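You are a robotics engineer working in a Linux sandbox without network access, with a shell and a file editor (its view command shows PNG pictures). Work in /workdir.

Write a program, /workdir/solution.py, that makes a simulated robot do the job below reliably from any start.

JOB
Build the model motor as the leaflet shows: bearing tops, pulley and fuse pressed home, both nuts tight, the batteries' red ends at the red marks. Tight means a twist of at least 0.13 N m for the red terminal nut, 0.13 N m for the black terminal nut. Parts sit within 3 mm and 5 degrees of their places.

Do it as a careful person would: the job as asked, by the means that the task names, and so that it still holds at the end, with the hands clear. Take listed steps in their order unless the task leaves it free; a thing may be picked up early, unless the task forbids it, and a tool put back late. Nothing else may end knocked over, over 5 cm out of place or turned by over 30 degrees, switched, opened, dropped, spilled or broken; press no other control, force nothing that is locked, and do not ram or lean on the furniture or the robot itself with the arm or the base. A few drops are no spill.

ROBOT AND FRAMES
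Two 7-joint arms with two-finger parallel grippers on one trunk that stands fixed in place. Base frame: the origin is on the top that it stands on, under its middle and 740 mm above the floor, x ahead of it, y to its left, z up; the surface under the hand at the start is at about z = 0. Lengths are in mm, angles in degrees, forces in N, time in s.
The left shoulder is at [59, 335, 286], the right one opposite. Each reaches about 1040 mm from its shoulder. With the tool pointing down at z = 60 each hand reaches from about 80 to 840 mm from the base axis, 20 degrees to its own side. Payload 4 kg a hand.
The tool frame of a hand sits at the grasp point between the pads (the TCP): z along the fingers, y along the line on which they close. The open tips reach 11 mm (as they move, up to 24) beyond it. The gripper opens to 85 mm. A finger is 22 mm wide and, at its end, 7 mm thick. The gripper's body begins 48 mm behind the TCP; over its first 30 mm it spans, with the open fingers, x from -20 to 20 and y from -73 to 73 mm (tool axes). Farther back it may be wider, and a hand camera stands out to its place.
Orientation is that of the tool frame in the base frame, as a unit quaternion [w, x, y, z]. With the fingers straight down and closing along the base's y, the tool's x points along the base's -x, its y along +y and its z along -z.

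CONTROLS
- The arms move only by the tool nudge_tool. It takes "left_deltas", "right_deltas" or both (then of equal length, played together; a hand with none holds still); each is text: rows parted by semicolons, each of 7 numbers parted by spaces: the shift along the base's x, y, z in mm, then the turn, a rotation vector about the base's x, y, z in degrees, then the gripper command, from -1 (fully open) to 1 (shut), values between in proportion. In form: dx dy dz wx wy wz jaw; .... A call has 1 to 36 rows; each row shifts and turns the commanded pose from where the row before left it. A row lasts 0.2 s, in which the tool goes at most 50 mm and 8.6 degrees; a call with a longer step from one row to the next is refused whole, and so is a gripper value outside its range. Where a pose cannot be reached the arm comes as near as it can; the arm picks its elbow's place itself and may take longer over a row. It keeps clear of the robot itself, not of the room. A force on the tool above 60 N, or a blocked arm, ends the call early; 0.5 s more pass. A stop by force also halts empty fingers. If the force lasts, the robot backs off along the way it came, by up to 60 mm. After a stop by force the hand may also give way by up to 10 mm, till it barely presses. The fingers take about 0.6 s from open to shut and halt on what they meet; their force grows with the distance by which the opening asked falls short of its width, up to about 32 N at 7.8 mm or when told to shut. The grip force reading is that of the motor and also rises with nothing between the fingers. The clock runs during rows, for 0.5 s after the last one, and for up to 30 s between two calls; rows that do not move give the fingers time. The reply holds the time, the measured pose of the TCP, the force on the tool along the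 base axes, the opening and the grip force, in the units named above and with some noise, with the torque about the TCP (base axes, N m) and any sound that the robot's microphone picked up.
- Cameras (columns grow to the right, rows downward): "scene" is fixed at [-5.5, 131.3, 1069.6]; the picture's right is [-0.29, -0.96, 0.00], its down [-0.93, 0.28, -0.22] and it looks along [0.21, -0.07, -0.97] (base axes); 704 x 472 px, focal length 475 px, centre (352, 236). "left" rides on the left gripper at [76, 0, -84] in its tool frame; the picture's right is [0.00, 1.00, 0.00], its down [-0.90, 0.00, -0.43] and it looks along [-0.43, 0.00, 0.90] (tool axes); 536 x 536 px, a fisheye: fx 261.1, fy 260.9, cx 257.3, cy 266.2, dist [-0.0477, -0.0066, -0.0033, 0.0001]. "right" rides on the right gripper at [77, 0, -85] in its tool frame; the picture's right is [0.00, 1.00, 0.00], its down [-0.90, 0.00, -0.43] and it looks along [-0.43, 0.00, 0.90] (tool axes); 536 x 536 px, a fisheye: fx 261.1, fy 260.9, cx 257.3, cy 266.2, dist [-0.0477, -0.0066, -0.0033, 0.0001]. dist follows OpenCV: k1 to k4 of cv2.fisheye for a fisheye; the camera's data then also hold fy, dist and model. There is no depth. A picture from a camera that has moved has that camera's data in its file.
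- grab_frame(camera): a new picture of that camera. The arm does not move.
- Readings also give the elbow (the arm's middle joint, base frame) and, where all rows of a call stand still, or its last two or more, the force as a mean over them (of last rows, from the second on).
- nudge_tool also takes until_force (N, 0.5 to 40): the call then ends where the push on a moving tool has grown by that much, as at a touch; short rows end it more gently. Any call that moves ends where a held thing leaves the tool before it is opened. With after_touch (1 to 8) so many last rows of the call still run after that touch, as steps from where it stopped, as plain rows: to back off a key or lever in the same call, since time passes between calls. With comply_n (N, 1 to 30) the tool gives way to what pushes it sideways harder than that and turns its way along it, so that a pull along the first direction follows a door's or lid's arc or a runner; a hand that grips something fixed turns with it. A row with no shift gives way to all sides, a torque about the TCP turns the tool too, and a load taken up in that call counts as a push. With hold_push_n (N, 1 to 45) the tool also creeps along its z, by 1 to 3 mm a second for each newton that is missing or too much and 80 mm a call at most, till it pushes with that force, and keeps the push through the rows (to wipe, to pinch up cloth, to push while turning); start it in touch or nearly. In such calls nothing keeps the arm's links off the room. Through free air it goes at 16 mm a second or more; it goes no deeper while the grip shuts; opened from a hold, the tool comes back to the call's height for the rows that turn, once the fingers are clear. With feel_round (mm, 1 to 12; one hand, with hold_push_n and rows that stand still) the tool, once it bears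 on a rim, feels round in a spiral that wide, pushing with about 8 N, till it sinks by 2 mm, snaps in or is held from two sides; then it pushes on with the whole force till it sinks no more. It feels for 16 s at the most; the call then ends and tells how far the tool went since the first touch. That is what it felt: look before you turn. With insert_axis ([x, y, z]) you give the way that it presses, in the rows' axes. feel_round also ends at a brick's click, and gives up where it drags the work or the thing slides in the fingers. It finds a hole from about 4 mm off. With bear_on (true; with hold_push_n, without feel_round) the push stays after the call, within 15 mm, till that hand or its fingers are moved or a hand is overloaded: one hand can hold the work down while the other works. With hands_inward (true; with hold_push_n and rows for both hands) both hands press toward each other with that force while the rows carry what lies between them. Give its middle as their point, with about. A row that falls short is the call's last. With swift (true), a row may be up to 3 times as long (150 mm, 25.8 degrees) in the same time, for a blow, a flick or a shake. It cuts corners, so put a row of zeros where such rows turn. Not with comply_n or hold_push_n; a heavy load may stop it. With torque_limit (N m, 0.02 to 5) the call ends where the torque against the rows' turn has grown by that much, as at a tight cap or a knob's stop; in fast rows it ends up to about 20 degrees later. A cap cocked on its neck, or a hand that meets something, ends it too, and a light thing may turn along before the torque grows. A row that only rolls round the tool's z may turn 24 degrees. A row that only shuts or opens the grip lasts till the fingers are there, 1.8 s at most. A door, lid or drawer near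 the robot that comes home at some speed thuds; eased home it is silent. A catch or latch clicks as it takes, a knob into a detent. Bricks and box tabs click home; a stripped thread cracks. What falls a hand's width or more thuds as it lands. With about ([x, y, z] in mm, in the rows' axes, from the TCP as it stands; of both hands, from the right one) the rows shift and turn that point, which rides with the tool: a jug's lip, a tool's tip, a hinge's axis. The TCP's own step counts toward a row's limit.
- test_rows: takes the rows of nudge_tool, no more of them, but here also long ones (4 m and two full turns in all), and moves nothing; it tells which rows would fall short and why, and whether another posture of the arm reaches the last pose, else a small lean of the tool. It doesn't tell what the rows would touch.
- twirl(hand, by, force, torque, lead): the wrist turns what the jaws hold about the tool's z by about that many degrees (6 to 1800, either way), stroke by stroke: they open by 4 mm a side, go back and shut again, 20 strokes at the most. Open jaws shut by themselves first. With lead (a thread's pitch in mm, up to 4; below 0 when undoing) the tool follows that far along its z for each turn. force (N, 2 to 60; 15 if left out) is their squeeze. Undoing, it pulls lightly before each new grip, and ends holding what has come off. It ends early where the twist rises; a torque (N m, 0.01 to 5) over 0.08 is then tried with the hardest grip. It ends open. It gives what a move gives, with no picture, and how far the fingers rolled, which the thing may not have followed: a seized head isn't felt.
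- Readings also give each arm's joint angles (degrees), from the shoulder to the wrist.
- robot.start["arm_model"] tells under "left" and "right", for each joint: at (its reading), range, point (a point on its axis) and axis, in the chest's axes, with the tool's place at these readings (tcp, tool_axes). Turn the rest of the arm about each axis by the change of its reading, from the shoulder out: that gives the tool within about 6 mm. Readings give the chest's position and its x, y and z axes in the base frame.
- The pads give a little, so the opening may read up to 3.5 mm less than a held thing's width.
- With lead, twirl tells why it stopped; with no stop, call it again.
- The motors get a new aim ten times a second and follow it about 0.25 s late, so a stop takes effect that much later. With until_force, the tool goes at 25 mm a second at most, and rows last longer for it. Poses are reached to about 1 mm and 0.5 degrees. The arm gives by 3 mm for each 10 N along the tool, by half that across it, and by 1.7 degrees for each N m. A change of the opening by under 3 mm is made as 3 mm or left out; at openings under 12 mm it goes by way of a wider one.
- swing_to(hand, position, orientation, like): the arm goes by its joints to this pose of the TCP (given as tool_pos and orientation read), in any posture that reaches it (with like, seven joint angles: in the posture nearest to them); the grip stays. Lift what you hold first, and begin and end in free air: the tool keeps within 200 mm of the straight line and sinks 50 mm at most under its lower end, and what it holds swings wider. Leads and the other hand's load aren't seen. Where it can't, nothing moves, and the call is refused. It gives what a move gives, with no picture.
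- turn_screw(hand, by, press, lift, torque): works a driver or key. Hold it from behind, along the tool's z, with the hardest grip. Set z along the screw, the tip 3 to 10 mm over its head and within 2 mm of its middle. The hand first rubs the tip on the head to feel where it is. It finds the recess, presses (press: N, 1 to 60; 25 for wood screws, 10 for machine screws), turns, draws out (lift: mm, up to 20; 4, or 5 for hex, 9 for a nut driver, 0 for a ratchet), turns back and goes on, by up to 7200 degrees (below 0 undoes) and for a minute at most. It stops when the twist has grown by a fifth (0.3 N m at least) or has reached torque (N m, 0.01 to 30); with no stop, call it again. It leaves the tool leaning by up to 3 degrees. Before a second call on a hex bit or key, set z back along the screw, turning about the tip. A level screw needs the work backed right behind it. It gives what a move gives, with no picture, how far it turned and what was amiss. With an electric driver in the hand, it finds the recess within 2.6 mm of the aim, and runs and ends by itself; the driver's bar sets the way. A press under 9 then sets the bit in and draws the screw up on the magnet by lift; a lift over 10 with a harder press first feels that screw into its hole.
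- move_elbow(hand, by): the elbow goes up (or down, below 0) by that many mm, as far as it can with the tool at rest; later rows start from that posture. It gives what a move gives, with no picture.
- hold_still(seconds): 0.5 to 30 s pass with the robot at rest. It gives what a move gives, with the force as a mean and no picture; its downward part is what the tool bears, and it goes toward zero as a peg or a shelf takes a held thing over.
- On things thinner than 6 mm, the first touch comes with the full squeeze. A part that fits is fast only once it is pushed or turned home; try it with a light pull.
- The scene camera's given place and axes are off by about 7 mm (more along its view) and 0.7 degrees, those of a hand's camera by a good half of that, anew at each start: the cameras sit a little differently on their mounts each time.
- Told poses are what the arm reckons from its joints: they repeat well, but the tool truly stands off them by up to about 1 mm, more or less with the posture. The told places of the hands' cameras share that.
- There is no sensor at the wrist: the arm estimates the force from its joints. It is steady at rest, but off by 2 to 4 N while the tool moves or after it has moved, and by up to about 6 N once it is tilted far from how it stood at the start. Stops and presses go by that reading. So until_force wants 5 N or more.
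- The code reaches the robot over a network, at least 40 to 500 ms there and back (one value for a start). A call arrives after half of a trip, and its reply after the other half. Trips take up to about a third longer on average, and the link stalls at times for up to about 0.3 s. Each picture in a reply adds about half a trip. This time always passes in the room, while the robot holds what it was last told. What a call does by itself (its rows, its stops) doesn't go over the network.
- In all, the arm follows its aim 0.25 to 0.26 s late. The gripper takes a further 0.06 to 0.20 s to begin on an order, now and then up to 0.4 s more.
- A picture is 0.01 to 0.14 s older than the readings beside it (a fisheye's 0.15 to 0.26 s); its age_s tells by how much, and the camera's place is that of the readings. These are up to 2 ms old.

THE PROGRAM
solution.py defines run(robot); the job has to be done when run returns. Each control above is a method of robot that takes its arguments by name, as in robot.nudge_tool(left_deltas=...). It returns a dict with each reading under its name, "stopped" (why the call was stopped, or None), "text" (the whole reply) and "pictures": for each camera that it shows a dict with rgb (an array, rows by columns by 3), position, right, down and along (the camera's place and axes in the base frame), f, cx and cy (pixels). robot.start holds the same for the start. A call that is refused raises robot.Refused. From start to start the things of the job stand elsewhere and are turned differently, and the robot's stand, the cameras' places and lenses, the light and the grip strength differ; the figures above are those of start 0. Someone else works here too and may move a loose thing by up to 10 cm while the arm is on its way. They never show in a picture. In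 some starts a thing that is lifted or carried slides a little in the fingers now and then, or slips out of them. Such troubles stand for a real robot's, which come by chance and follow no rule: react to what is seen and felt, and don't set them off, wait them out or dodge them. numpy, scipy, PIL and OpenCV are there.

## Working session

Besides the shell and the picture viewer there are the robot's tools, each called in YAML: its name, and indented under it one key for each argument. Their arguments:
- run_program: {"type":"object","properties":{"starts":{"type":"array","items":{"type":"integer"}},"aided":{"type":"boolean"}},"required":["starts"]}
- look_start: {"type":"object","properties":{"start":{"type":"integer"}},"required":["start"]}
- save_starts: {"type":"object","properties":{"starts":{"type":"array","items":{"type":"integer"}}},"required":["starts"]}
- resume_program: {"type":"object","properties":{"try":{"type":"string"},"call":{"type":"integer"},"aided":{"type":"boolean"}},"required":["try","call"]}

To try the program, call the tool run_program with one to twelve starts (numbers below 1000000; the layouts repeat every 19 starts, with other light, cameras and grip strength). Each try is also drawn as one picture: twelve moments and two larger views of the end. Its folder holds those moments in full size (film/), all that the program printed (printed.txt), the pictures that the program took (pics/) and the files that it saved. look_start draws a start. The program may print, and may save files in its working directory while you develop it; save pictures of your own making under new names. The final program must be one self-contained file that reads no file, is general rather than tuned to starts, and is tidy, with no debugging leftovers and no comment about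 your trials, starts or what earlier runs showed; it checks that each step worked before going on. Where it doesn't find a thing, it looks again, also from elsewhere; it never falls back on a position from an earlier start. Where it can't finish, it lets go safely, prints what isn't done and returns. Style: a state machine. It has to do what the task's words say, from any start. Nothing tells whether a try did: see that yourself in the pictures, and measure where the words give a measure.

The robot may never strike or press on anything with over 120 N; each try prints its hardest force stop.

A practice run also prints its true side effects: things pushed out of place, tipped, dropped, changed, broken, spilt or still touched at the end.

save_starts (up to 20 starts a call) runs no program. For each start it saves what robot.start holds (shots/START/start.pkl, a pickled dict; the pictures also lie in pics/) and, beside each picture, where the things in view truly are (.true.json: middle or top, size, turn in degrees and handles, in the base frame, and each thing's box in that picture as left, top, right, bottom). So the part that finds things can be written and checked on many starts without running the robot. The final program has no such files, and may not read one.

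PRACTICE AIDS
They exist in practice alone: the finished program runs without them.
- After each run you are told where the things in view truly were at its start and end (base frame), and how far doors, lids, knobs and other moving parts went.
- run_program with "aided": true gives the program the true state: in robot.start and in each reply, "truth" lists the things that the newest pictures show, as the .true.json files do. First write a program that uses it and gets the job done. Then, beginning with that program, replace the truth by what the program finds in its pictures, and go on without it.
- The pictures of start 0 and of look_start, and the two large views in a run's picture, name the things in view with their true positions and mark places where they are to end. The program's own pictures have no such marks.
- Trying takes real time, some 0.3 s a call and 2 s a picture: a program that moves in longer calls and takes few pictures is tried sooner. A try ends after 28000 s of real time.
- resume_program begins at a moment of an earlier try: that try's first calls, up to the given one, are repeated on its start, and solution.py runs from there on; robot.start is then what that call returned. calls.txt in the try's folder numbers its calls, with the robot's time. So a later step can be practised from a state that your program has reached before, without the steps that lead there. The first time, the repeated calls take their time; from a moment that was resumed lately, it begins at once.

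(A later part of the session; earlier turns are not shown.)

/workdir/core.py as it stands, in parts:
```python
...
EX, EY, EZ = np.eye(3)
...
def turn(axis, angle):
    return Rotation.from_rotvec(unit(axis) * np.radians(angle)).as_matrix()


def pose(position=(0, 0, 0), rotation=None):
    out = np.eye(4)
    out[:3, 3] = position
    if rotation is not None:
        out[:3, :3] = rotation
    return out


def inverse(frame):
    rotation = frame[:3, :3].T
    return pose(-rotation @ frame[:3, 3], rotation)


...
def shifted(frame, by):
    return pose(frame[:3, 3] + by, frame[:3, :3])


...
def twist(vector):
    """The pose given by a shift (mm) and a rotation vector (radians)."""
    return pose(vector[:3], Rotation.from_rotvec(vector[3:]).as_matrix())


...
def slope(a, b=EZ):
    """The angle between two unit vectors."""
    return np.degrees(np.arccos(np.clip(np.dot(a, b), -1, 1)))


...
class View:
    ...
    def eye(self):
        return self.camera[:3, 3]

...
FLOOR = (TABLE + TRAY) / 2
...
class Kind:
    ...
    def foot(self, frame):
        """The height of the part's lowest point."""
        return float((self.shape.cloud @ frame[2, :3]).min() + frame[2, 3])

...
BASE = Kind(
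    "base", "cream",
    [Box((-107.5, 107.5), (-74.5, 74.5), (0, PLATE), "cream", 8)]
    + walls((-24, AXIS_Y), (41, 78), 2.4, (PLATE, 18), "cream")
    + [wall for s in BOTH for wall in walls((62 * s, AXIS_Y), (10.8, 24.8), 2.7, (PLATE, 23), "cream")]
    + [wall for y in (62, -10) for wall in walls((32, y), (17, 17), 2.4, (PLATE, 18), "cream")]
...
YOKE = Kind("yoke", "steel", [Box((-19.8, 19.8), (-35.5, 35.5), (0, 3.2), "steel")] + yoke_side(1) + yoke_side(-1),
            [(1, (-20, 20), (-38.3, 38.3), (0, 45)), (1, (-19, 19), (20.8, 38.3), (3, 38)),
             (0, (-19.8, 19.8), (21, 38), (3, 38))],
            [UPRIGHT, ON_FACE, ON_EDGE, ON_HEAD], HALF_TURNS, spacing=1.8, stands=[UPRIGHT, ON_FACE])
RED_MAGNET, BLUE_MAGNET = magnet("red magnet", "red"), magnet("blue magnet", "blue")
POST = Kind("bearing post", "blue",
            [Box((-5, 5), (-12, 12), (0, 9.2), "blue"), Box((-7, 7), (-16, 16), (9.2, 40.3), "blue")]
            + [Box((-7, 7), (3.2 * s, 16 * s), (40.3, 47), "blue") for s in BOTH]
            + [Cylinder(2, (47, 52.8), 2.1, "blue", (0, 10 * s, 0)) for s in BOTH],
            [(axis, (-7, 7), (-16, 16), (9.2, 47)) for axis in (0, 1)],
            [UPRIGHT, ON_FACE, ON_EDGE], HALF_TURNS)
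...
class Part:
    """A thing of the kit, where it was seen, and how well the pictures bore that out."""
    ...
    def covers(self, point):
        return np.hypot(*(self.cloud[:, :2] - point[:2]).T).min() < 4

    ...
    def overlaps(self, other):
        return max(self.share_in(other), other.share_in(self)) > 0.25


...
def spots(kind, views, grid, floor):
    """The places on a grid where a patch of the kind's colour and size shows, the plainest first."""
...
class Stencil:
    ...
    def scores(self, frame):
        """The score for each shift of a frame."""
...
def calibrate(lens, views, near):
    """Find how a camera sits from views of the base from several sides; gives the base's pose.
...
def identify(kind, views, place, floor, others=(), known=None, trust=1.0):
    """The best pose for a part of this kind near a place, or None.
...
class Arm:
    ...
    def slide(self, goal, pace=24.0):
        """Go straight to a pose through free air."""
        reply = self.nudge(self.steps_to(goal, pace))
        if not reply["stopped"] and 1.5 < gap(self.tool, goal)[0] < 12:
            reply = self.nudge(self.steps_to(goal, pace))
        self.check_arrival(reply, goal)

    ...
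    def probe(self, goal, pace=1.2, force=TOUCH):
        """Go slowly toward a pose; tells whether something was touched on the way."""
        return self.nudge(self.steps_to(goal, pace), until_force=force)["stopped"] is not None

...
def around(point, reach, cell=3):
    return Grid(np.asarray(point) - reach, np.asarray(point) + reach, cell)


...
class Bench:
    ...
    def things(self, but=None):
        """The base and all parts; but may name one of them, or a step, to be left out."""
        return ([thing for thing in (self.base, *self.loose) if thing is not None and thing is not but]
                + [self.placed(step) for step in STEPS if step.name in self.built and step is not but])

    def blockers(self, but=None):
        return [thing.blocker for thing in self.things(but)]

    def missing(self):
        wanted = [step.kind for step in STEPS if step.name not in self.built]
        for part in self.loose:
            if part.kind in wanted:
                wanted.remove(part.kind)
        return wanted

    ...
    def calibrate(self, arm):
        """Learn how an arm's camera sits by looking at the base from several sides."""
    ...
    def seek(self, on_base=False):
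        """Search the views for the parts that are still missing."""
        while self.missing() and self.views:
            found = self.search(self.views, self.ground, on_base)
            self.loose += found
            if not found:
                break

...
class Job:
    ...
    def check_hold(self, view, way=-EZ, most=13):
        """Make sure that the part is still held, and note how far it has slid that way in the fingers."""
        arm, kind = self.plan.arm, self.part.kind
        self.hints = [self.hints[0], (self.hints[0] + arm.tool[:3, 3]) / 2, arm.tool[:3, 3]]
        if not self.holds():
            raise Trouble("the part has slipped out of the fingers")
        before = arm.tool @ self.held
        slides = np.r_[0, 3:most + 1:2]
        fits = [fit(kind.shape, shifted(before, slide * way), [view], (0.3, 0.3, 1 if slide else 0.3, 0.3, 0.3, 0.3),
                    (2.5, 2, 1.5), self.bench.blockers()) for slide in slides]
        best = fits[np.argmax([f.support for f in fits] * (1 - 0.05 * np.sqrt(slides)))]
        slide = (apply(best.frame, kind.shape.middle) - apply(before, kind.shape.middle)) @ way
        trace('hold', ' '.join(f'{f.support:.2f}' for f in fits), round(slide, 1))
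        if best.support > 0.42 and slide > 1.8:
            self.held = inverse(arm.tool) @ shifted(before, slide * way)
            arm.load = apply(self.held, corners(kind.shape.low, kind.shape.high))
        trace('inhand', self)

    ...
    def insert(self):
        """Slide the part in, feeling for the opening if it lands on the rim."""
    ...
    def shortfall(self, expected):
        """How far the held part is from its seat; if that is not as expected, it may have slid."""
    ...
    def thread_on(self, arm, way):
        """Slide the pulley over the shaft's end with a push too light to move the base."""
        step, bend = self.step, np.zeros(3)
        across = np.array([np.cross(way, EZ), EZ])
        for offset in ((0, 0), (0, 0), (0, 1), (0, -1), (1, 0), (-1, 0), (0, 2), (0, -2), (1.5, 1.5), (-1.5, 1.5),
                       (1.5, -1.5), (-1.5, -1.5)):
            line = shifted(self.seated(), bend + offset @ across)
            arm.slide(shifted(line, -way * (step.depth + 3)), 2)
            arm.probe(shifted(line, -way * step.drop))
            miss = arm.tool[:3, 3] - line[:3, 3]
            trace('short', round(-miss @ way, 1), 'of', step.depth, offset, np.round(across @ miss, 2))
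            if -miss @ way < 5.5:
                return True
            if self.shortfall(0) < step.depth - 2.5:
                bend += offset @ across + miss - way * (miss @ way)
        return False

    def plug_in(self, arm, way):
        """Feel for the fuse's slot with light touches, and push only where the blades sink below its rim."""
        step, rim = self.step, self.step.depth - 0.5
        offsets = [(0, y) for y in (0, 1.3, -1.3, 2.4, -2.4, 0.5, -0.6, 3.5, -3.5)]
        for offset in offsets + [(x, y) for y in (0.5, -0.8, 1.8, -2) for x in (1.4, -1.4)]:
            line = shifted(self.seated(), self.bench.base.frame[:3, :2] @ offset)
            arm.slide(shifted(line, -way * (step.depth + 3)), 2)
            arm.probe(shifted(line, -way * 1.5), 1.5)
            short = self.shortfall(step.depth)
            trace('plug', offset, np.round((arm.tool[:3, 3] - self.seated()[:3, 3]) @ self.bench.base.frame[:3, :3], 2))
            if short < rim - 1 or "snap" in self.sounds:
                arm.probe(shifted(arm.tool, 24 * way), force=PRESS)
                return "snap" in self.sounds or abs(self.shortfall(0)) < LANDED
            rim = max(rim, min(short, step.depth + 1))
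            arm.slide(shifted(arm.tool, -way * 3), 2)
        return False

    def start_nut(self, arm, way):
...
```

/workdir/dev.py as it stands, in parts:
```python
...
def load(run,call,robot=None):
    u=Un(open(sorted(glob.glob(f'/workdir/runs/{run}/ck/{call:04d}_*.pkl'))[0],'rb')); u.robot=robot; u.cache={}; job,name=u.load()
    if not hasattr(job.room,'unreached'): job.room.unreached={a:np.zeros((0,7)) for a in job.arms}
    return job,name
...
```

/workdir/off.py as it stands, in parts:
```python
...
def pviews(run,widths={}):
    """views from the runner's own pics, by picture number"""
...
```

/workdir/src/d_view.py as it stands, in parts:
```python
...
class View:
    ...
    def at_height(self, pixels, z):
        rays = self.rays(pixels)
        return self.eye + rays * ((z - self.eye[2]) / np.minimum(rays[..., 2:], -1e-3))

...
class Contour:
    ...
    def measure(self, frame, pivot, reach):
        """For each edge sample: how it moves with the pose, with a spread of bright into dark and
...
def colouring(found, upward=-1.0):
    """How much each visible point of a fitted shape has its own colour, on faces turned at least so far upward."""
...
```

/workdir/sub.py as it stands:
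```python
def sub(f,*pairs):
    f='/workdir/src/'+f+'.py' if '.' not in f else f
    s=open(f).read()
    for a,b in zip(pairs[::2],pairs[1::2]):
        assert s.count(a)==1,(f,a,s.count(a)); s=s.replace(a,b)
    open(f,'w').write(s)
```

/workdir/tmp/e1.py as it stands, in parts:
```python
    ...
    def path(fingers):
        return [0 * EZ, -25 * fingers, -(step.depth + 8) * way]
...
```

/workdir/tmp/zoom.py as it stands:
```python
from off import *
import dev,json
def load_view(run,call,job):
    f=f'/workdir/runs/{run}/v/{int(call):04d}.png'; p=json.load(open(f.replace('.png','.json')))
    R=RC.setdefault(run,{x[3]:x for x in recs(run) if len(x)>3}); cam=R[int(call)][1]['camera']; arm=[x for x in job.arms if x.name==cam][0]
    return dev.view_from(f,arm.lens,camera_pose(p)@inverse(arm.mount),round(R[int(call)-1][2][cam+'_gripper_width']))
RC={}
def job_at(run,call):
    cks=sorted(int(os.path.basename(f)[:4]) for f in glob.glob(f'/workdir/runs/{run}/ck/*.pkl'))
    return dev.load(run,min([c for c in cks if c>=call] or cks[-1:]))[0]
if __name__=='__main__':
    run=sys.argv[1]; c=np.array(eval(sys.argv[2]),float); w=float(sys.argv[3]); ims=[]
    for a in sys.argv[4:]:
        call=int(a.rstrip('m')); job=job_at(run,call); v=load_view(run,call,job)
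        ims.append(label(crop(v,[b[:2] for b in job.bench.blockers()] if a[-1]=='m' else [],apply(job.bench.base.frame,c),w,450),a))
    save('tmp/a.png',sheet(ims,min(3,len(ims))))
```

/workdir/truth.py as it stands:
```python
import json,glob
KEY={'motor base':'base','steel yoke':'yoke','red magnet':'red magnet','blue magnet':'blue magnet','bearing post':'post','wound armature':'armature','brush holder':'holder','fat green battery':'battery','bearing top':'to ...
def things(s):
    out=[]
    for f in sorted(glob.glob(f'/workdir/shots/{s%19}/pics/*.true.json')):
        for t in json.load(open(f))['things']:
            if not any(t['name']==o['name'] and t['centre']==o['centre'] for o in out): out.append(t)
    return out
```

```bash
cd /workdir && python - <<'E'
from sub import sub
sub('k_job','''        best = fits[np.argmax([f.support for f in fits] * (1 - 0.05 * np.sqrt(slides)))]
''','''        merits = [f.support * (0.3 + np.mean(colouring(f) + [0.5])) for f in fits]
        best = fits[np.argmax(merits * (1 - 0.05 * np.sqrt(slides)))]
''','''        for offset in offsets + [(x, y) for y in (0.5, -0.8, 1.8, -2) for x in (1.4, -1.4)]:
''','''        for rank, offset in enumerate(offsets + [(x, y) for y in (0.5, -0.8, 1.8, -2) for x in (1.4, -1.4)]):
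''','''            arm.probe(shifted(line, -way * 1.5), 1.5)
            short = self.shortfall(step.depth)
''','''            touched = arm.probe(shifted(line, -way * 1.5), 1.5)
            short = self.shortfall(step.depth)
''','''            if short < rim - 1 or "snap" in self.sounds:
''','''            if touched and short < rim - max(1 - rank / 20, 0.7) or "snap" in self.sounds:
''','''            arm.slide(shifted(arm.tool, -way * 3), 2)
        return False
''','''            arm.slide(shifted(line, -way * (step.depth + 3)), 2)
        return False
''')
E
python - <<'E'
import glob,cv2,numpy as np
fs=sorted(glob.glob('/workdir/runs/035_start116/pics/[4-6]*.png')); fs=[f for f in fs if int(f.split('/')[-1][:3])>=437]
T=[]
for f in fs:
    t=cv2.resize(cv2.imread(f)[90:450,80:440],(222,222),interpolation=cv2.INTER_AREA); cv2.putText(t,f.split('/')[-1][:-4],(3,14),0,0.5,(0,255,255),1); T.append(t)
T+=[T[0]*0]*(-len(T)%7); cv2.imwrite('/workdir/tmp/a.png',np.vstack([np.hstack(T[i:i+7]) for i in range(0,len(T),7)]))
E
```

```text
(no output)
```

View /workdir/tmp/a.png

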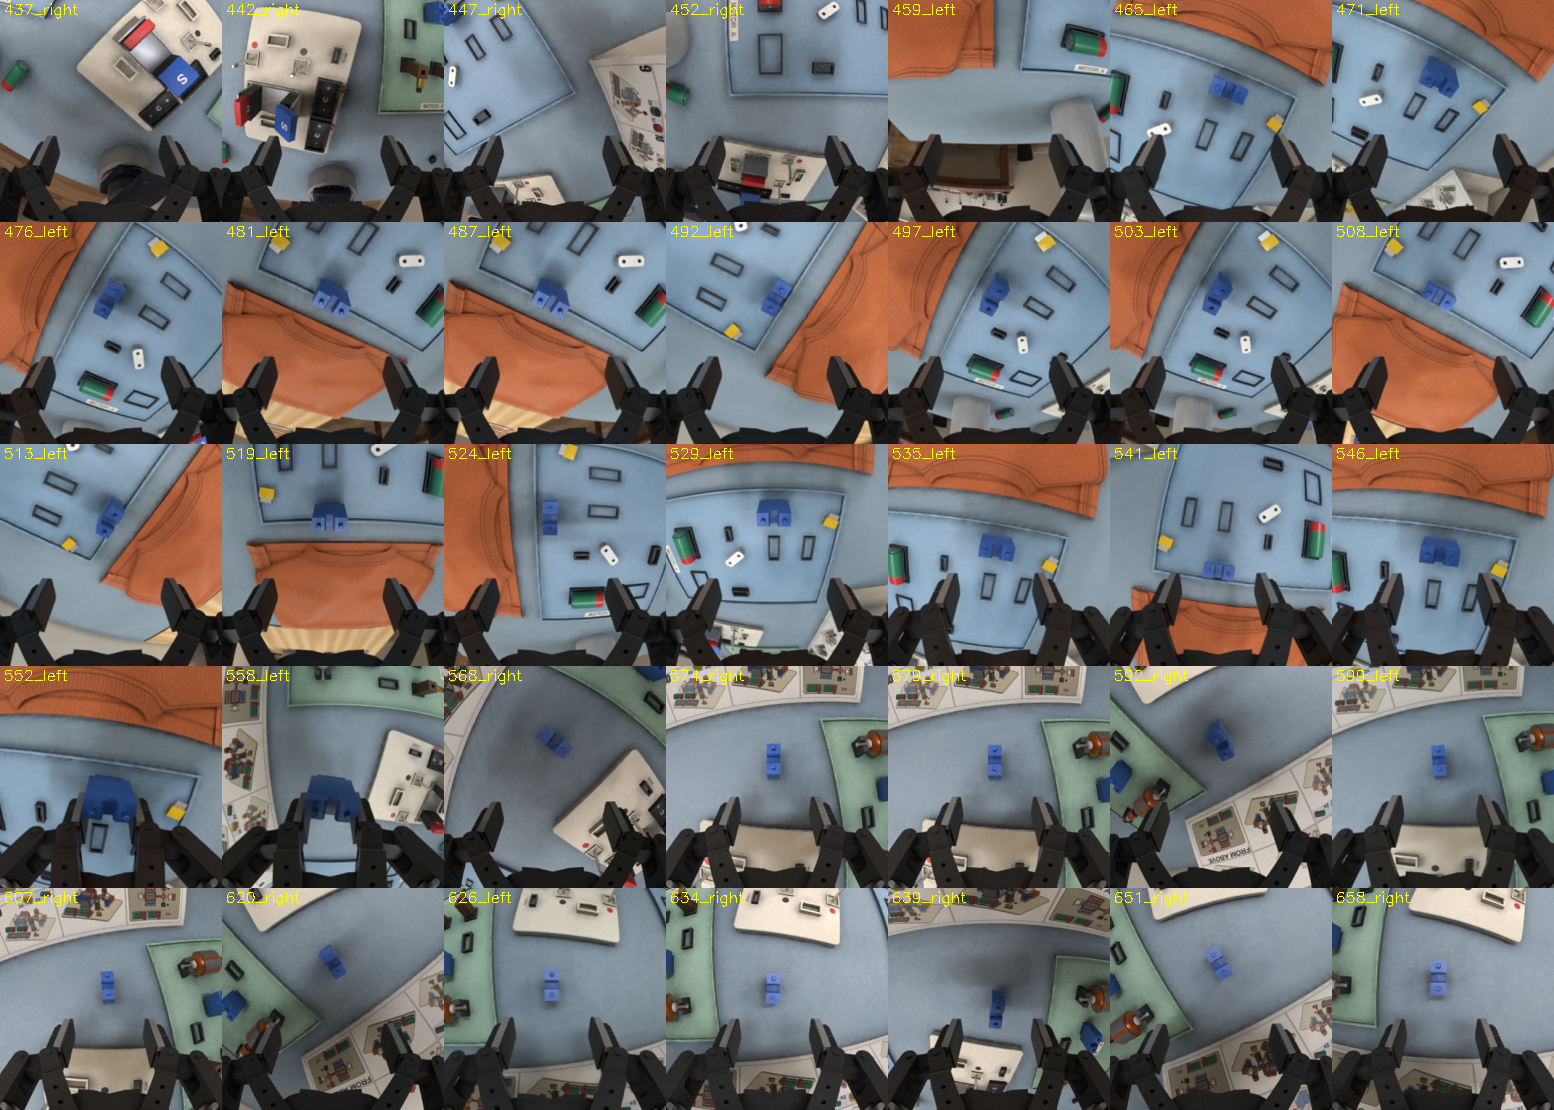

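```bash
cd /workdir && cat > tmp/y116c.py <<'E'
from off import *
import dev
V=pviews('035_start116'); B=pose((209,58,0),turn(EZ,-13))
for ns in ((31,36,42,50,56,62),(70,76,82,88,96)):
    vs=[V[n] for n in ns]; b=calibrate(vs[0].lens,vs,B)
job,_=dev.load('036_start116',0); bench=job.bench; bench.base=Part(BASE,b)
for last in (96,130):
    bench.loose=[]; bench.views=[v for n,v in V.items() if 0<n<=last]; job.room.measure(bench.views); bench.seek()
    print([(p.kind.name,round(p.score,2),np.round(p.middle).tolist()) for p in bench.loose if p.kind.colour=='blue' or p.score<0.6],[k.name for k in bench.missing()])
for n in (102,108,113,119,124,130): print(n,np.round(V[n].at_height(V[n].centre+(0,40),0)))
for ns in ((465,471),(476,481),(487,492,497),(519,524,529)):
    for k in (BLUE_MAGNET,POST):
        p=identify(k,[V[n] for n in ns],np.array([357,431,30.]),FLOOR); print(ns,k.name,round(p.score,2),np.round(p.middle),round(k.foot(p.frame)))
for ns in ((418,421),(424,428),(432,437),(437,442)):
    for fl in (FLOOR,16,50):
        p=identify(BLUE_MAGNET,[V[n] for n in ns],np.array([184,54,68.]),fl); print(ns,fl,p and (round(p.score,2),np.round(p.middle),np.round(p.frame[2,:3],2)))
E
./py tmp/y116c.py
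```

```text
[('bearing post', np.float64(0.69), [358.0, 433.0, 28.0]), ('bearing post', np.float64(0.67), [330.0, -142.0, 31.0]), ('blue magnet', np.float64(0.67), [269.0, 267.0, 26.0]), ('brush holder', np.float64(0.59), [235.0, -113.0, 29.0]), ('bearing top', np.float64(0.57), [301.0, 353.0, 13.0]), ('red magnet', np.float64(0.44), [445.0, 460.0, 18.0])] []
[('blue magnet', np.float64(0.83), [271.0, 270.0, 20.0]), ('bearing post', np.float64(0.59), [329.0, -142.0, 30.0]), ('bearing post', np.float64(0.59), [358.0, 431.0, 31.0]), ('yoke', np.float64(0.49), [394.0, 278.0, 25.0])] []
102 [320. -62.   0.]
108 [ 300. -221.    0.]
113 [375. 399.   0.]
119 [194. 352.   0.]
124 [367. 414.   0.]
130 [504. 363.   0.]
(465, 471) blue magnet 0.5 [359. 432.  24.] 9
(465, 471) bearing post 0.78 [358. 431.  30.] 4
(476, 481) blue magnet 0.54 [356. 430.  29.] 14
(476, 481) bearing post 0.71 [358. 431.  31.] 4
(487, 492, 497) blue magnet 0.52 [359. 430.  29.] 14
(487, 492, 497) bearing post 0.7 [358. 431.  32.] 5
(519, 524, 529) blue magnet 0.52 [358. 432.  22.] 6
(519, 524, 529) bearing post 0.72 [358. 431.  31.] 4
(418, 421) 2.5 (np.float64(0.34), array([192.,  50.,  20.]), array([-0.1 , -0.04,  0.99]))
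(418, 421) 16 (np.float64(0.34), array([190.,  52.,  30.]), array([-0.  ,  1.  , -0.03]))
(418, 421) 50 (np.float64(0.5), array([183.,  52.,  62.]), array([-0.03,  1.  , -0.07]))
(424, 428) 2.5 (np.float64(0.35), array([172.,  56.,  20.]), array([-0.05, -0.04,  1.  ]))
(424, 428) 16 (np.float64(0.38), array([181.,  63.,  45.]), array([-1.  ,  0.05,  0.02]))
(424, 428) 50 (np.float64(0.55), array([184.,  54.,  69.]), array([0.04, 1.  , 0.02]))
(432, 437) 2.5 (np.float64(0.34), array([179.,  54.,  24.]), array([-1.  ,  0.07, -0.01]))
(432, 437) 16 (np.float64(0.42), array([182.,  58.,  36.]), array([-0.01,  0.06,  1.  ]))
(432, 437) 50 (np.float64(0.6), array([183.,  52.,  64.]), array([0.  , 1.  , 0.04]))
(437, 442) 2.5 (np.float64(0.32), array([170.,  65.,  21.]), array([ 0.08, -0.01,  1.  ]))
(437, 442) 16 (np.float64(0.35), array([172.,  61.,  29.]), array([-1.  ,  0.04,  0.07]))
(437, 442) 50 (np.float64(0.45), array([184.,  54.,  63.]), array([0.11, 0.01, 0.99]))
```

```bash
cd /workdir && cp -r src tmp/src_v1 && python - <<'E'
from sub import sub
sub('f_search','''        return Part(self.kind, shifted(frame, (*shift, 0)), float(scores.max()))


def guesses(kind, views, place, floor):
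    """Rough poses for a part that lies near a place: up to two clearly different ones for each rest."""
''','''        return Part(self.kind, shifted(frame, (*shift, 0)), float(scores.max()))

    def tipped(self, guess):
        """A guess tipped, turned and lifted, in ever smaller steps, for as long as that makes it score better."""
        for size in (24, 12, 6):
            moves = np.vstack([np.eye(6)[2:], -np.eye(6)[2:]]) * np.repeat([size / 3, np.radians(size)], 3)
            for _ in range(4):
                before, middle = guess, pose(guess.middle)
                guess = max([guess] + [self.best(middle @ twist(move) @ inverse(middle) @ guess.frame)
                                       for move in moves], key=lambda s: s.score)
                if guess is before:
                    break
        return guess


def guesses(kind, views, place, floor, askew=False):
    """Rough poses for a part that lies near a place: up to two clearly different ones for each rest.

    With askew, the part may lean on other things."""
''','''    best = max(guess.score for guess in kept)
''','''    if askew:
        kept = [stencil.tipped(guess) for guess in kept]
    best = max(guess.score for guess in kept)
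''','''def identify(kind, views, place, floor, others=(), known=None, trust=1.0):''','''def identify(kind, views, place, floor, others=(), known=None, trust=1.0, askew=False):''',
'''guesses(kind, near, place, floor) + (''','''guesses(kind, near, place, floor, askew) + (''')
E
cat > tmp/odd.py <<'E'
from off import *
sys.path.insert(0,'/workdir/tmp')
from zoom import load_view,job_at
run='036_start106'; job=job_at(run,140); b=job.bench; pics=sorted(int(os.path.basename(p)[:4]) for p in glob.glob(f'runs/{run}/v/*.png'))
V=[load_view(run,p,job) for p in pics if 140<p<175]; print([p for p in pics if 140<p<175])
for vs in (V[:3],V[:6]):
  for fl in (FLOOR,12):
    S=spots(YOKE,vs,b.ground,fl); print(np.round(S[:6]).tolist(),[[t.kind.name for t in b.things() if t.covers(p)] for p in S[:6]])
    for p in [p for p in S if np.hypot(*(p[:2]-(333,191)))<60]:
        for askew in (False,True):
            t=time.time(); f=identify(YOKE,vs,p,fl,b.blockers(),askew=askew); print('  ',np.round(p),askew,f and (round(f.score,2),np.round(f.middle),round(slope(f.frame[:3,2])),[x.kind.name for x in b.things() if f.overlaps(x)]),round(time.time()-t,1))
V=pviews('035_start116'); B=pose((209,58,0),turn(EZ,-13))
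for ns in ((31,36,42,50,56,62),(70,76,82,88,96)):
    vs=[V[n] for n in ns]; calibrate(vs[0].lens,vs,B)
for ns in ((418,421),(424,428),(432,437),(437,442),(432,437,442)):
    for fl in (12,32,52):
        vs=[V[n] for n in ns]; S=spots(BLUE_MAGNET,vs,around((184,54,0),100),fl)
        p=identify(BLUE_MAGNET,vs,S[0],fl,askew=True); print(ns,fl,np.round(S[0]),p and (round(p.score,2),np.round(p.middle),np.round(p.frame[2,:3],2)))
E
./py tmp/odd.py
```

```text
[144, 149, 154, 159, 166, 173]
[[147.0, 626.0, 18.0], [357.0, 188.0, 18.0], [294.0, 191.0, 18.0], [0.0, 50.0, 18.0], [642.0, -220.0, 18.0], [231.0, -97.0, 18.0]] [[], [], [], [], [], ['base']]
   [357. 188.  18.] False (np.float64(0.39), array([334., 191.,  27.]), 177, ['blue magnet']) 0.3
   [357. 188.  18.] True (np.float64(0.6), array([332., 191.,  40.]), 21, ['blue magnet']) 0.6
   [294. 191.  18.] False (np.float64(0.28), array([320., 190.,  26.]), 93, ['blue magnet']) 0.3
   [294. 191.  18.] True (np.float64(0.5), array([329., 191.,  31.]), 165, ['blue magnet']) 0.6
[[159.0, 605.0, 28.0], [300.0, 191.0, 28.0], [357.0, 191.0, 28.0], [18.0, 62.0, 28.0], [642.0, -208.0, 28.0], [240.0, -82.0, 28.0]] [[], [], [], [], [], ['base']]
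   [300. 191.  28.] False (np.float64(0.32), array([324., 189.,  30.]), 90, ['blue magnet']) 0.3
   [300. 191.  28.] True (np.float64(0.6), array([332., 191.,  40.]), 21, ['blue magnet']) 0.5
   [357. 191.  28.] False (np.float64(0.45), array([333., 191.,  36.]), 11, ['blue magnet']) 0.2
   [357. 191.  28.] True (np.float64(0.6), array([332., 191.,  40.]), 21, ['blue magnet']) 0.6
[[87.0, 320.0, 18.0], [354.0, 188.0, 18.0], [297.0, 188.0, 18.0], [642.0, -220.0, 18.0], [144.0, 14.0, 18.0], [-3.0, 347.0, 18.0]] [[], [], [], [], ['base'], []]
   [354. 188.  18.] False (np.float64(0.39), array([334., 191.,  26.]), 177, ['blue magnet']) 0.2
   [354. 188.  18.] True (np.float64(0.6), array([332., 191.,  40.]), 21, ['blue magnet']) 0.5
   [297. 188.  18.] False (np.float64(0.29), array([319., 191.,  24.]), 94, ['blue magnet']) 0.3
   [297. 188.  18.] True (np.float64(0.6), array([332., 191.,  40.]), 21, ['blue magnet']) 0.5
[[90.0, 317.0, 28.0], [303.0, 191.0, 28.0], [357.0, 191.0, 28.0], [-30.0, -58.0, 28.0], [150.0, 20.0, 28.0], [642.0, -208.0, 28.0]] [[], [], [], [], ['base'], []]
   [303. 191.  28.] False (np.float64(0.33), array([326., 191.,  36.]), 3, ['blue magnet']) 0.3
   [303. 191.  28.] True (np.float64(0.6), array([332., 191.,  40.]), 21, ['blue magnet']) 0.5
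   [357. 191.  28.] False (np.float64(0.45), array([333., 191.,  36.]), 11, ['blue magnet']) 0.2
   [357. 191.  28.] True (np.float64(0.6), array([332., 191.,  40.]), 21, ['blue magnet']) 0.5
(418, 421) 12 [195.  47.  17.] (np.float64(0.41), array([193.,  52.,  17.]), array([-0.27,  0.68, -0.68]))
(418, 421) 32 [186.  53.  37.] (np.float64(0.79), array([183.,  53.,  69.]), array([ 0.01,  0.75, -0.66]))
(418, 421) 52 [180.  56.  57.] (np.float64(0.79), array([183.,  53.,  69.]), array([ 0.01,  0.74, -0.67]))
(424, 428) 12 [174.  53.  17.] (np.float64(0.57), array([183.,  52.,  65.]), array([ 0.09,  0.96, -0.27]))
(424, 428) 32 [183.  53.  37.] (np.float64(0.75), array([183.,  53.,  68.]), array([-0.  ,  0.76, -0.65]))
(424, 428) 52 [186.  53.  57.] (np.float64(0.77), array([184.,  53.,  69.]), array([ 0.  ,  0.75, -0.66]))
(432, 437) 12 [180.  41.  17.] (np.float64(0.52), array([181.,  50.,  55.]), array([-0.05,  1.  ,  0.03]))
(432, 437) 32 [183.  50.  37.] (np.float64(0.7), array([182.,  52.,  63.]), array([ 0.1 ,  0.92, -0.37]))
(432, 437) 52 [186.  56.  57.] (np.float64(0.74), array([183.,  53.,  68.]), array([-0.05, -0.78,  0.62]))
(437, 442) 12 [177.  41.  17.] (np.float64(0.44), array([183.,  58.,  55.]), array([0.08, 0.24, 0.97]))
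(437, 442) 32 [177.  53.  37.] (np.float64(0.74), array([183.,  54.,  68.]), array([-0.03,  0.76, -0.65]))
(437, 442) 52 [183.  56.  57.] (np.float64(0.74), array([183.,  54.,  68.]), array([-0.02,  0.75, -0.66]))
(432, 437, 442) 12 [180.  41.  17.] (np.float64(0.34), array([174.,  58.,  21.]), array([-0.55,  0.11,  0.83]))
(432, 437, 442) 32 [180.  53.  37.] (np.float64(0.74), array([183.,  53.,  68.]), array([-0.02,  0.76, -0.65]))
(432, 437, 442) 52 [186.  56.  57.] (np.float64(0.74), array([183.,  53.,  68.]), array([-0.05, -0.78,  0.62]))
```

```bash
cd /workdir && ls && wc -l src/*.py && cat src/f_search.py
```

```text
__pycache__
build.py
core.py
dev.py
dimfit.py
exp.py
fin
geo.py
lg
lib0.py
lib1.py
mot.py
off.py
pics
py
runs
shots
sl
solution.py
src
start0
stub
sub.py
tmp
tr
truth.py
two
   103 src/a_geom.py
    97 src/b_kin.py
   225 src/c_shape.py
   284 src/d_view.py
   216 src/e_kit.py
   264 src/f_search.py
   187 src/g_arm.py
   203 src/h_room.py
   265 src/i_bench.py
   213 src/j_grasp.py
   551 src/k_job.py
  2608 total


# ---------------------------------------------------------------------------
# Finding things in pictures
# ---------------------------------------------------------------------------

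# The score from which a find needs no closer look.
SURE = 0.6


class Part:
    """A thing of the kit, where it was seen, and how well the pictures bore that out."""

    def __init__(self, kind, frame, score=1.0, trust=1.0):
        self.kind, self.frame, self.score, self.trust = kind, frame, score, trust
        self.misses, self.bumps = 0, np.zeros((0, 3))

    @property
    def middle(self):
        return apply(self.frame, self.kind.shape.middle)

    @property
    def cloud(self):
        return apply(self.frame, self.kind.shape.cloud)

    @property
    def blocker(self):
        return self.kind.shape, self.frame, 0.7

    def covers(self, point):
        return np.hypot(*(self.cloud[:, :2] - point[:2]).T).min() < 4

    def share_in(self, other):
        local = apply(inverse(other.frame) @ self.frame, self.kind.shape.skin[0][::7])
        return ((local > other.kind.shape.low) & (local < other.kind.shape.high)).all(1).mean()

    def overlaps(self, other):
        return max(self.share_in(other), other.share_in(self)) > 0.25


class Grid:
    """A level grid of square cells between two corners."""

    def __init__(self, low, high, cell):
        self.low, self.cell = np.array(low[:2], float), cell
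        self.size = (np.ceil((np.array(high[:2]) - self.low) / cell) + 1).astype(int)
        self.places = self.low + cell * np.indices(self.size).transpose(1, 2, 0)

    def points(self, z):
        return np.dstack([self.places, np.full(self.size, float(z))])

    def cells(self, points):
        return tuple(np.clip(np.round((points[..., :2] - self.low) / self.cell).astype(int), 0, self.size - 1).T)

    def mosaic(self, views, z, layer):
        """The mean over the views of layer(view), nearer views counting more, and its weight."""
        points, total, weights = self.points(z), 0.0, 1e-9
        for view in views:
            pixels = view.project(points)
            weight = (sample(view.clear, pixels) * view.in_picture(pixels)
                      * (300 / np.linalg.norm(points - view.eye, axis=2)) ** 6)
            total, weights = total + weight * sample(layer(view), pixels), weights + weight
        return total / weights, weights


def spots(kind, views, grid, floor):
    """The places on a grid where a patch of the kind's colour and size shows, the plainest first."""
    size = np.sqrt(np.sort(kind.shape.high - kind.shape.low)[:2].prod())
    like, _ = grid.mosaic(views, floor + kind.waist, lambda v: v.likeness(kind.colour))
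    sigma = 0.45 * size / grid.cell
    blob = cv2.GaussianBlur(like, None, sigma) - cv2.GaussianBlur(like, None, 2.5 * sigma)
    peaks = (blob > 0.05) & (blob >= cv2.dilate(blob, np.ones((5, 5))))
    alone = blob * (1 - cv2.GaussianBlur(like, None, 4 * sigma)) ** 3
    return grid.points(floor + kind.waist)[peaks][np.argsort(-alone[peaks])]


def best_views(views, point, radius, count):
    """The nearest views that show the surroundings of a point, each from another side if possible."""
    around = point + radius * np.array([EX, -EX, EY, -EY, 0 * EZ])
    options = [(np.linalg.norm(v.eye - point) * (1 + 1.5 * np.mean(~v.sees(around))), v)
               for v in views if v.sees(around).sum() >= 3]
    chosen = []
    while options and len(chosen) < count:
        def cost(option):
            apart = min((slope(unit(option[1].eye - point), unit(v.eye - point)) for v in chosen), default=25)
            return option[0] * (1.5 - min(apart, 25) / 50)
        best = min(options, key=cost)
        options.remove(best)
        if not chosen or best[0] < 2 * np.linalg.norm(chosen[0].eye - point):
            chosen.append(best[1])
    return chosen


class Stencil:
    """Scores poses of a part near a point: its colours should show inside its outline, not round it."""

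    def __init__(self, kind, views, point, play):
        self.kind, self.views, self.height = kind, views, point[2]
        cell = 1.9 * kind.shape.spacing
        reach = int(np.ceil(play / cell))
        extent = 2 * kind.shape.radius + (reach + 5) * cell
        self.grid = Grid(point - extent, point + extent, cell)
        self.shifts = np.indices((2 * reach + 1,) * 2).reshape(2, -1).T - reach
        self.names = [name for name in COLOURS if name in kind.shape.colours]
        self.labels = np.array([self.names.index(c) + 1 if c in COLOURS else -1 for c in kind.shape.skin[2]])
        self.layers = []
        for view in views:
            pixels = view.project(self.grid.points(self.height))
            layers = [sample(view.likeness(name), pixels) for name in [kind.colour] + self.names]
            self.layers.append(np.array(layers).ravel())

    def scores(self, frame):
        """The score for each shift of a frame."""
        points, total = apply(frame, self.kind.shape.skin[0]), 0.0
        offsets = self.shifts @ (self.grid.size[1], 1)
        for view, layers in zip(self.views, self.layers):
            way = points - view.eye
            order = np.argsort(-np.einsum("nk,nk->n", way, way))
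            drawn = np.zeros(self.grid.size, np.int16)
            flat = view.eye + way * (self.height - view.eye[2]) / way[:, 2:]
            drawn[self.grid.cells(flat[order])] = self.labels[order]
            inside = np.flatnonzero(drawn > 0)
            ring = np.flatnonzero((cv2.dilate((drawn != 0).astype(np.uint8), np.ones((5, 5))) > 0) & (drawn == 0))
            inside = inside + drawn.ravel()[inside].astype(int) * drawn.size
            if len(inside):
                total = total + (layers.take(inside + offsets[:, None], mode="clip").mean(1)
                                 - layers.take(ring + offsets[:, None], mode="clip").mean(1))
        return total / len(self.views) + np.zeros(len(offsets))

    def best(self, frame):
        scores = self.scores(frame)
        shift = self.shifts[scores.argmax()] * self.grid.cell
        return Part(self.kind, shifted(frame, (*shift, 0)), float(scores.max()))

    def tipped(self, guess):
        """A guess tipped, turned and lifted, in ever smaller steps, for as long as that makes it score better."""
        for size in (24, 12, 6):
            moves = np.vstack([np.eye(6)[2:], -np.eye(6)[2:]]) * np.repeat([size / 3, np.radians(size)], 3)
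            for _ in range(4):
                before, middle = guess, pose(guess.middle)
                guess = max([guess] + [self.best(middle @ twist(move) @ inverse(middle) @ guess.frame)
                                       for move in moves], key=lambda s: s.score)
                if guess is before:
                    break
        return guess


def guesses(kind, views, place, floor, askew=False):
    """Rough poses for a part that lies near a place: up to two clearly different ones for each rest.

    With askew, the part may lean on other things."""
    stencil = Stencil(kind, views, np.array([*place[:2], floor + kind.waist]), 6 + 0.25 * kind.shape.radius)
    kept = []
    for lies in kind.lies:
        found = sorted((stencil.best(shifted(lie, (*place[:2], floor))) for lie in lies), key=lambda s: -s.score)
        apart = [s for s in found if gap(kind.nearest(s.frame, found[0].frame), found[0].frame)[1] > 50]
        kept += found[:1] + [s for s in apart[:1] if s.score > 0.85 * found[0].score]
    if askew:
        kept = [stencil.tipped(guess) for guess in kept]
    best = max(guess.score for guess in kept)
    return [guess.frame for guess in kept if guess.score > max(0.7 * best, 0.15)]


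def reaches(views, point, doubt):
    """Search widths in pixels for a fit that starts up to doubt mm off."""
    first = max(doubt * view.focal[0] / np.linalg.norm(view.eye - point) for view in views)
    return np.geomspace(np.clip(first, 2.5, 12), 1.5, 4)


def locate_base(view, near):
    """The base's pose as one picture alone shows it, when it stands about at a frame."""
    start = Stencil(BASE, [view], apply(near, (0, 0, PLATE)), 10).best(near).frame
    for doubt, spread in ((7, (8, 8, 3, 1, 1, 4)), (2, (8, 8, 8, 3, 3, 3))):
        found = fit(BASE.shape, start, [view], spread, reaches([view], near[:3, 3], doubt))
        start = found.frame
    return found


def calibrate(lens, views, near):
    """Find how a camera sits from views of the base from several sides; gives the base's pose.

    The lens is left as it was, and None is given, if the views do not agree."""
    fits = [(view, locate_base(view, near)) for view in views]
    seen = [(view.told, inverse(view.camera) @ found.frame) for view, found in fits if found.support > 0.5]
    marks = corners((-80, -60, PLATE), (80, 60, PLATE))[::2]

    def misses(x):
        base = apply(near @ twist(x[6:]), marks)
        return np.array([apply(told @ twist(x[:6]) @ relative, marks) - base for told, relative in seen])

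    def residuals(x):
        base = near @ twist(x[6:])
        return np.r_[misses(x).ravel(), x[:3] / 20, x[3:6] * 30, base[2, 3], 300 * base[:2, 2]]

    if len(seen) < 4:
        return None
    solution = least_squares(residuals, np.zeros(12), loss="soft_l1", f_scale=0.4).x
    if np.median(np.abs(misses(solution))) > 0.5:
        return None
    lens.correction = twist(solution[:6])
    return near @ twist(solution[6:])


def settle(kind, views, frame, doubt, others=()):
    """Fit a lying part that is up to doubt mm off, first as it should rest, then more freely."""
    middle = apply(frame, kind.shape.middle)
    rough = fit(kind.shape, frame, views, (4, 4, 3, 1, 1, 6), reaches(views, middle, doubt), others)
    return fit(kind.shape, rough.frame, views, (2, 2, 2, 4, 4, 4), (2.5, 2, 1.5), others)


def rate(kind, views, found):
    """How well colours and edges together bear out a fitted pose; very plain edges will do alone."""
    colours = Stencil(kind, views, apply(found.frame, kind.shape.middle), 0).scores(found.frame)[0]
    return float(max(colours, 1.5 * (found.support - 0.5), 0) * found.support) ** (kind.rigour / 2)


def identify(kind, views, place, floor, others=(), known=None, trust=1.0, askew=False):
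    """The best pose for a part of this kind near a place, or None.

    A known frame is tried too; its score is multiplied by trust."""
    near = best_views(views, place, 0.6 * kind.shape.radius, 2 if known is None else 3)
    found = []
    for frame in guesses(kind, near, place, floor, askew) + ([] if known is None else [known]) if near else []:
        fitted = settle(kind, near, frame, 3 + 0.03 * kind.shape.radius, others)
        sunk = max(-kind.foot(fitted.frame) - 1.5, 0)
        unusual = max((fitted.frame @ a)[2, :3] @ kind.rests[0][2] for a in kind.alike) < 0.95
        weight = np.exp(-sunk / 8 - 0.04 * unusual) * (trust if frame is known else 1)
        found.append(Part(kind, fitted.frame, weight * rate(kind, near, fitted)))
    return max(found, key=lambda s: s.score, default=None)


def steady(kind, views, frame, others):
    """The pose in which a part lies squarely on the table or a tray, if the views allow that."""
    square = kind.steadied(frame)
    if square is None:
        return frame
    fits = [(0.85, fit(kind.shape, frame, views, (2, 2, 2, 4, 4, 4), (2, 1.5), others))]
    for floor in (TABLE, TRAY):
        drop = floor - kind.foot(square)
        if abs(drop) < 4:
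            fits.append((1 - (drop / 12) ** 2, fit(kind.shape, shifted(square, drop * EZ), views,
                                                   (2, 2, 0.12, 0.05, 0.05, 4), (4, 3, 2, 1.5), others)))
    trace('steady', [(round(f.support, 2), round(kind.foot(f.frame), 1)) for _, f in fits])
    return max(fits, key=lambda f: f[0] * f[1].support)[1].frame


def search(wanted, views, grid, known, allowed, leads, floor=FLOOR):
    """Look for a list of kinds where some leads lie and on a grid, away from the known things."""
    found, blockers = [], [thing.blocker for thing in known]
    for kind in dict.fromkeys(wanted):
        places = [lead.middle for lead in leads if lead.kind is kind] + list(spots(kind, views, grid, floor))
        places = (p for p in places if allowed(p) and not any(thing.covers(p) for thing in known))
        count = wanted.count(kind)
        finds = filter(None, (identify(kind, views, place, floor, blockers) for place in places))
        for rank, part in enumerate(itertools.islice(finds, 20), 1):
            found.append(part)
            if rank >= 3 + 2 * count and sum(p.kind is kind and p.score >= SURE for p in found) >= count:
                break
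    taken = []
    for part in sorted(found, key=lambda p: -p.score):
        if (part.score > 0.35 and sum(t.kind is part.kind for t in taken) < wanted.count(part.kind)
                and not any(part.overlaps(thing) for thing in [*known, *taken])):
            taken.append(part)
    return taken
```

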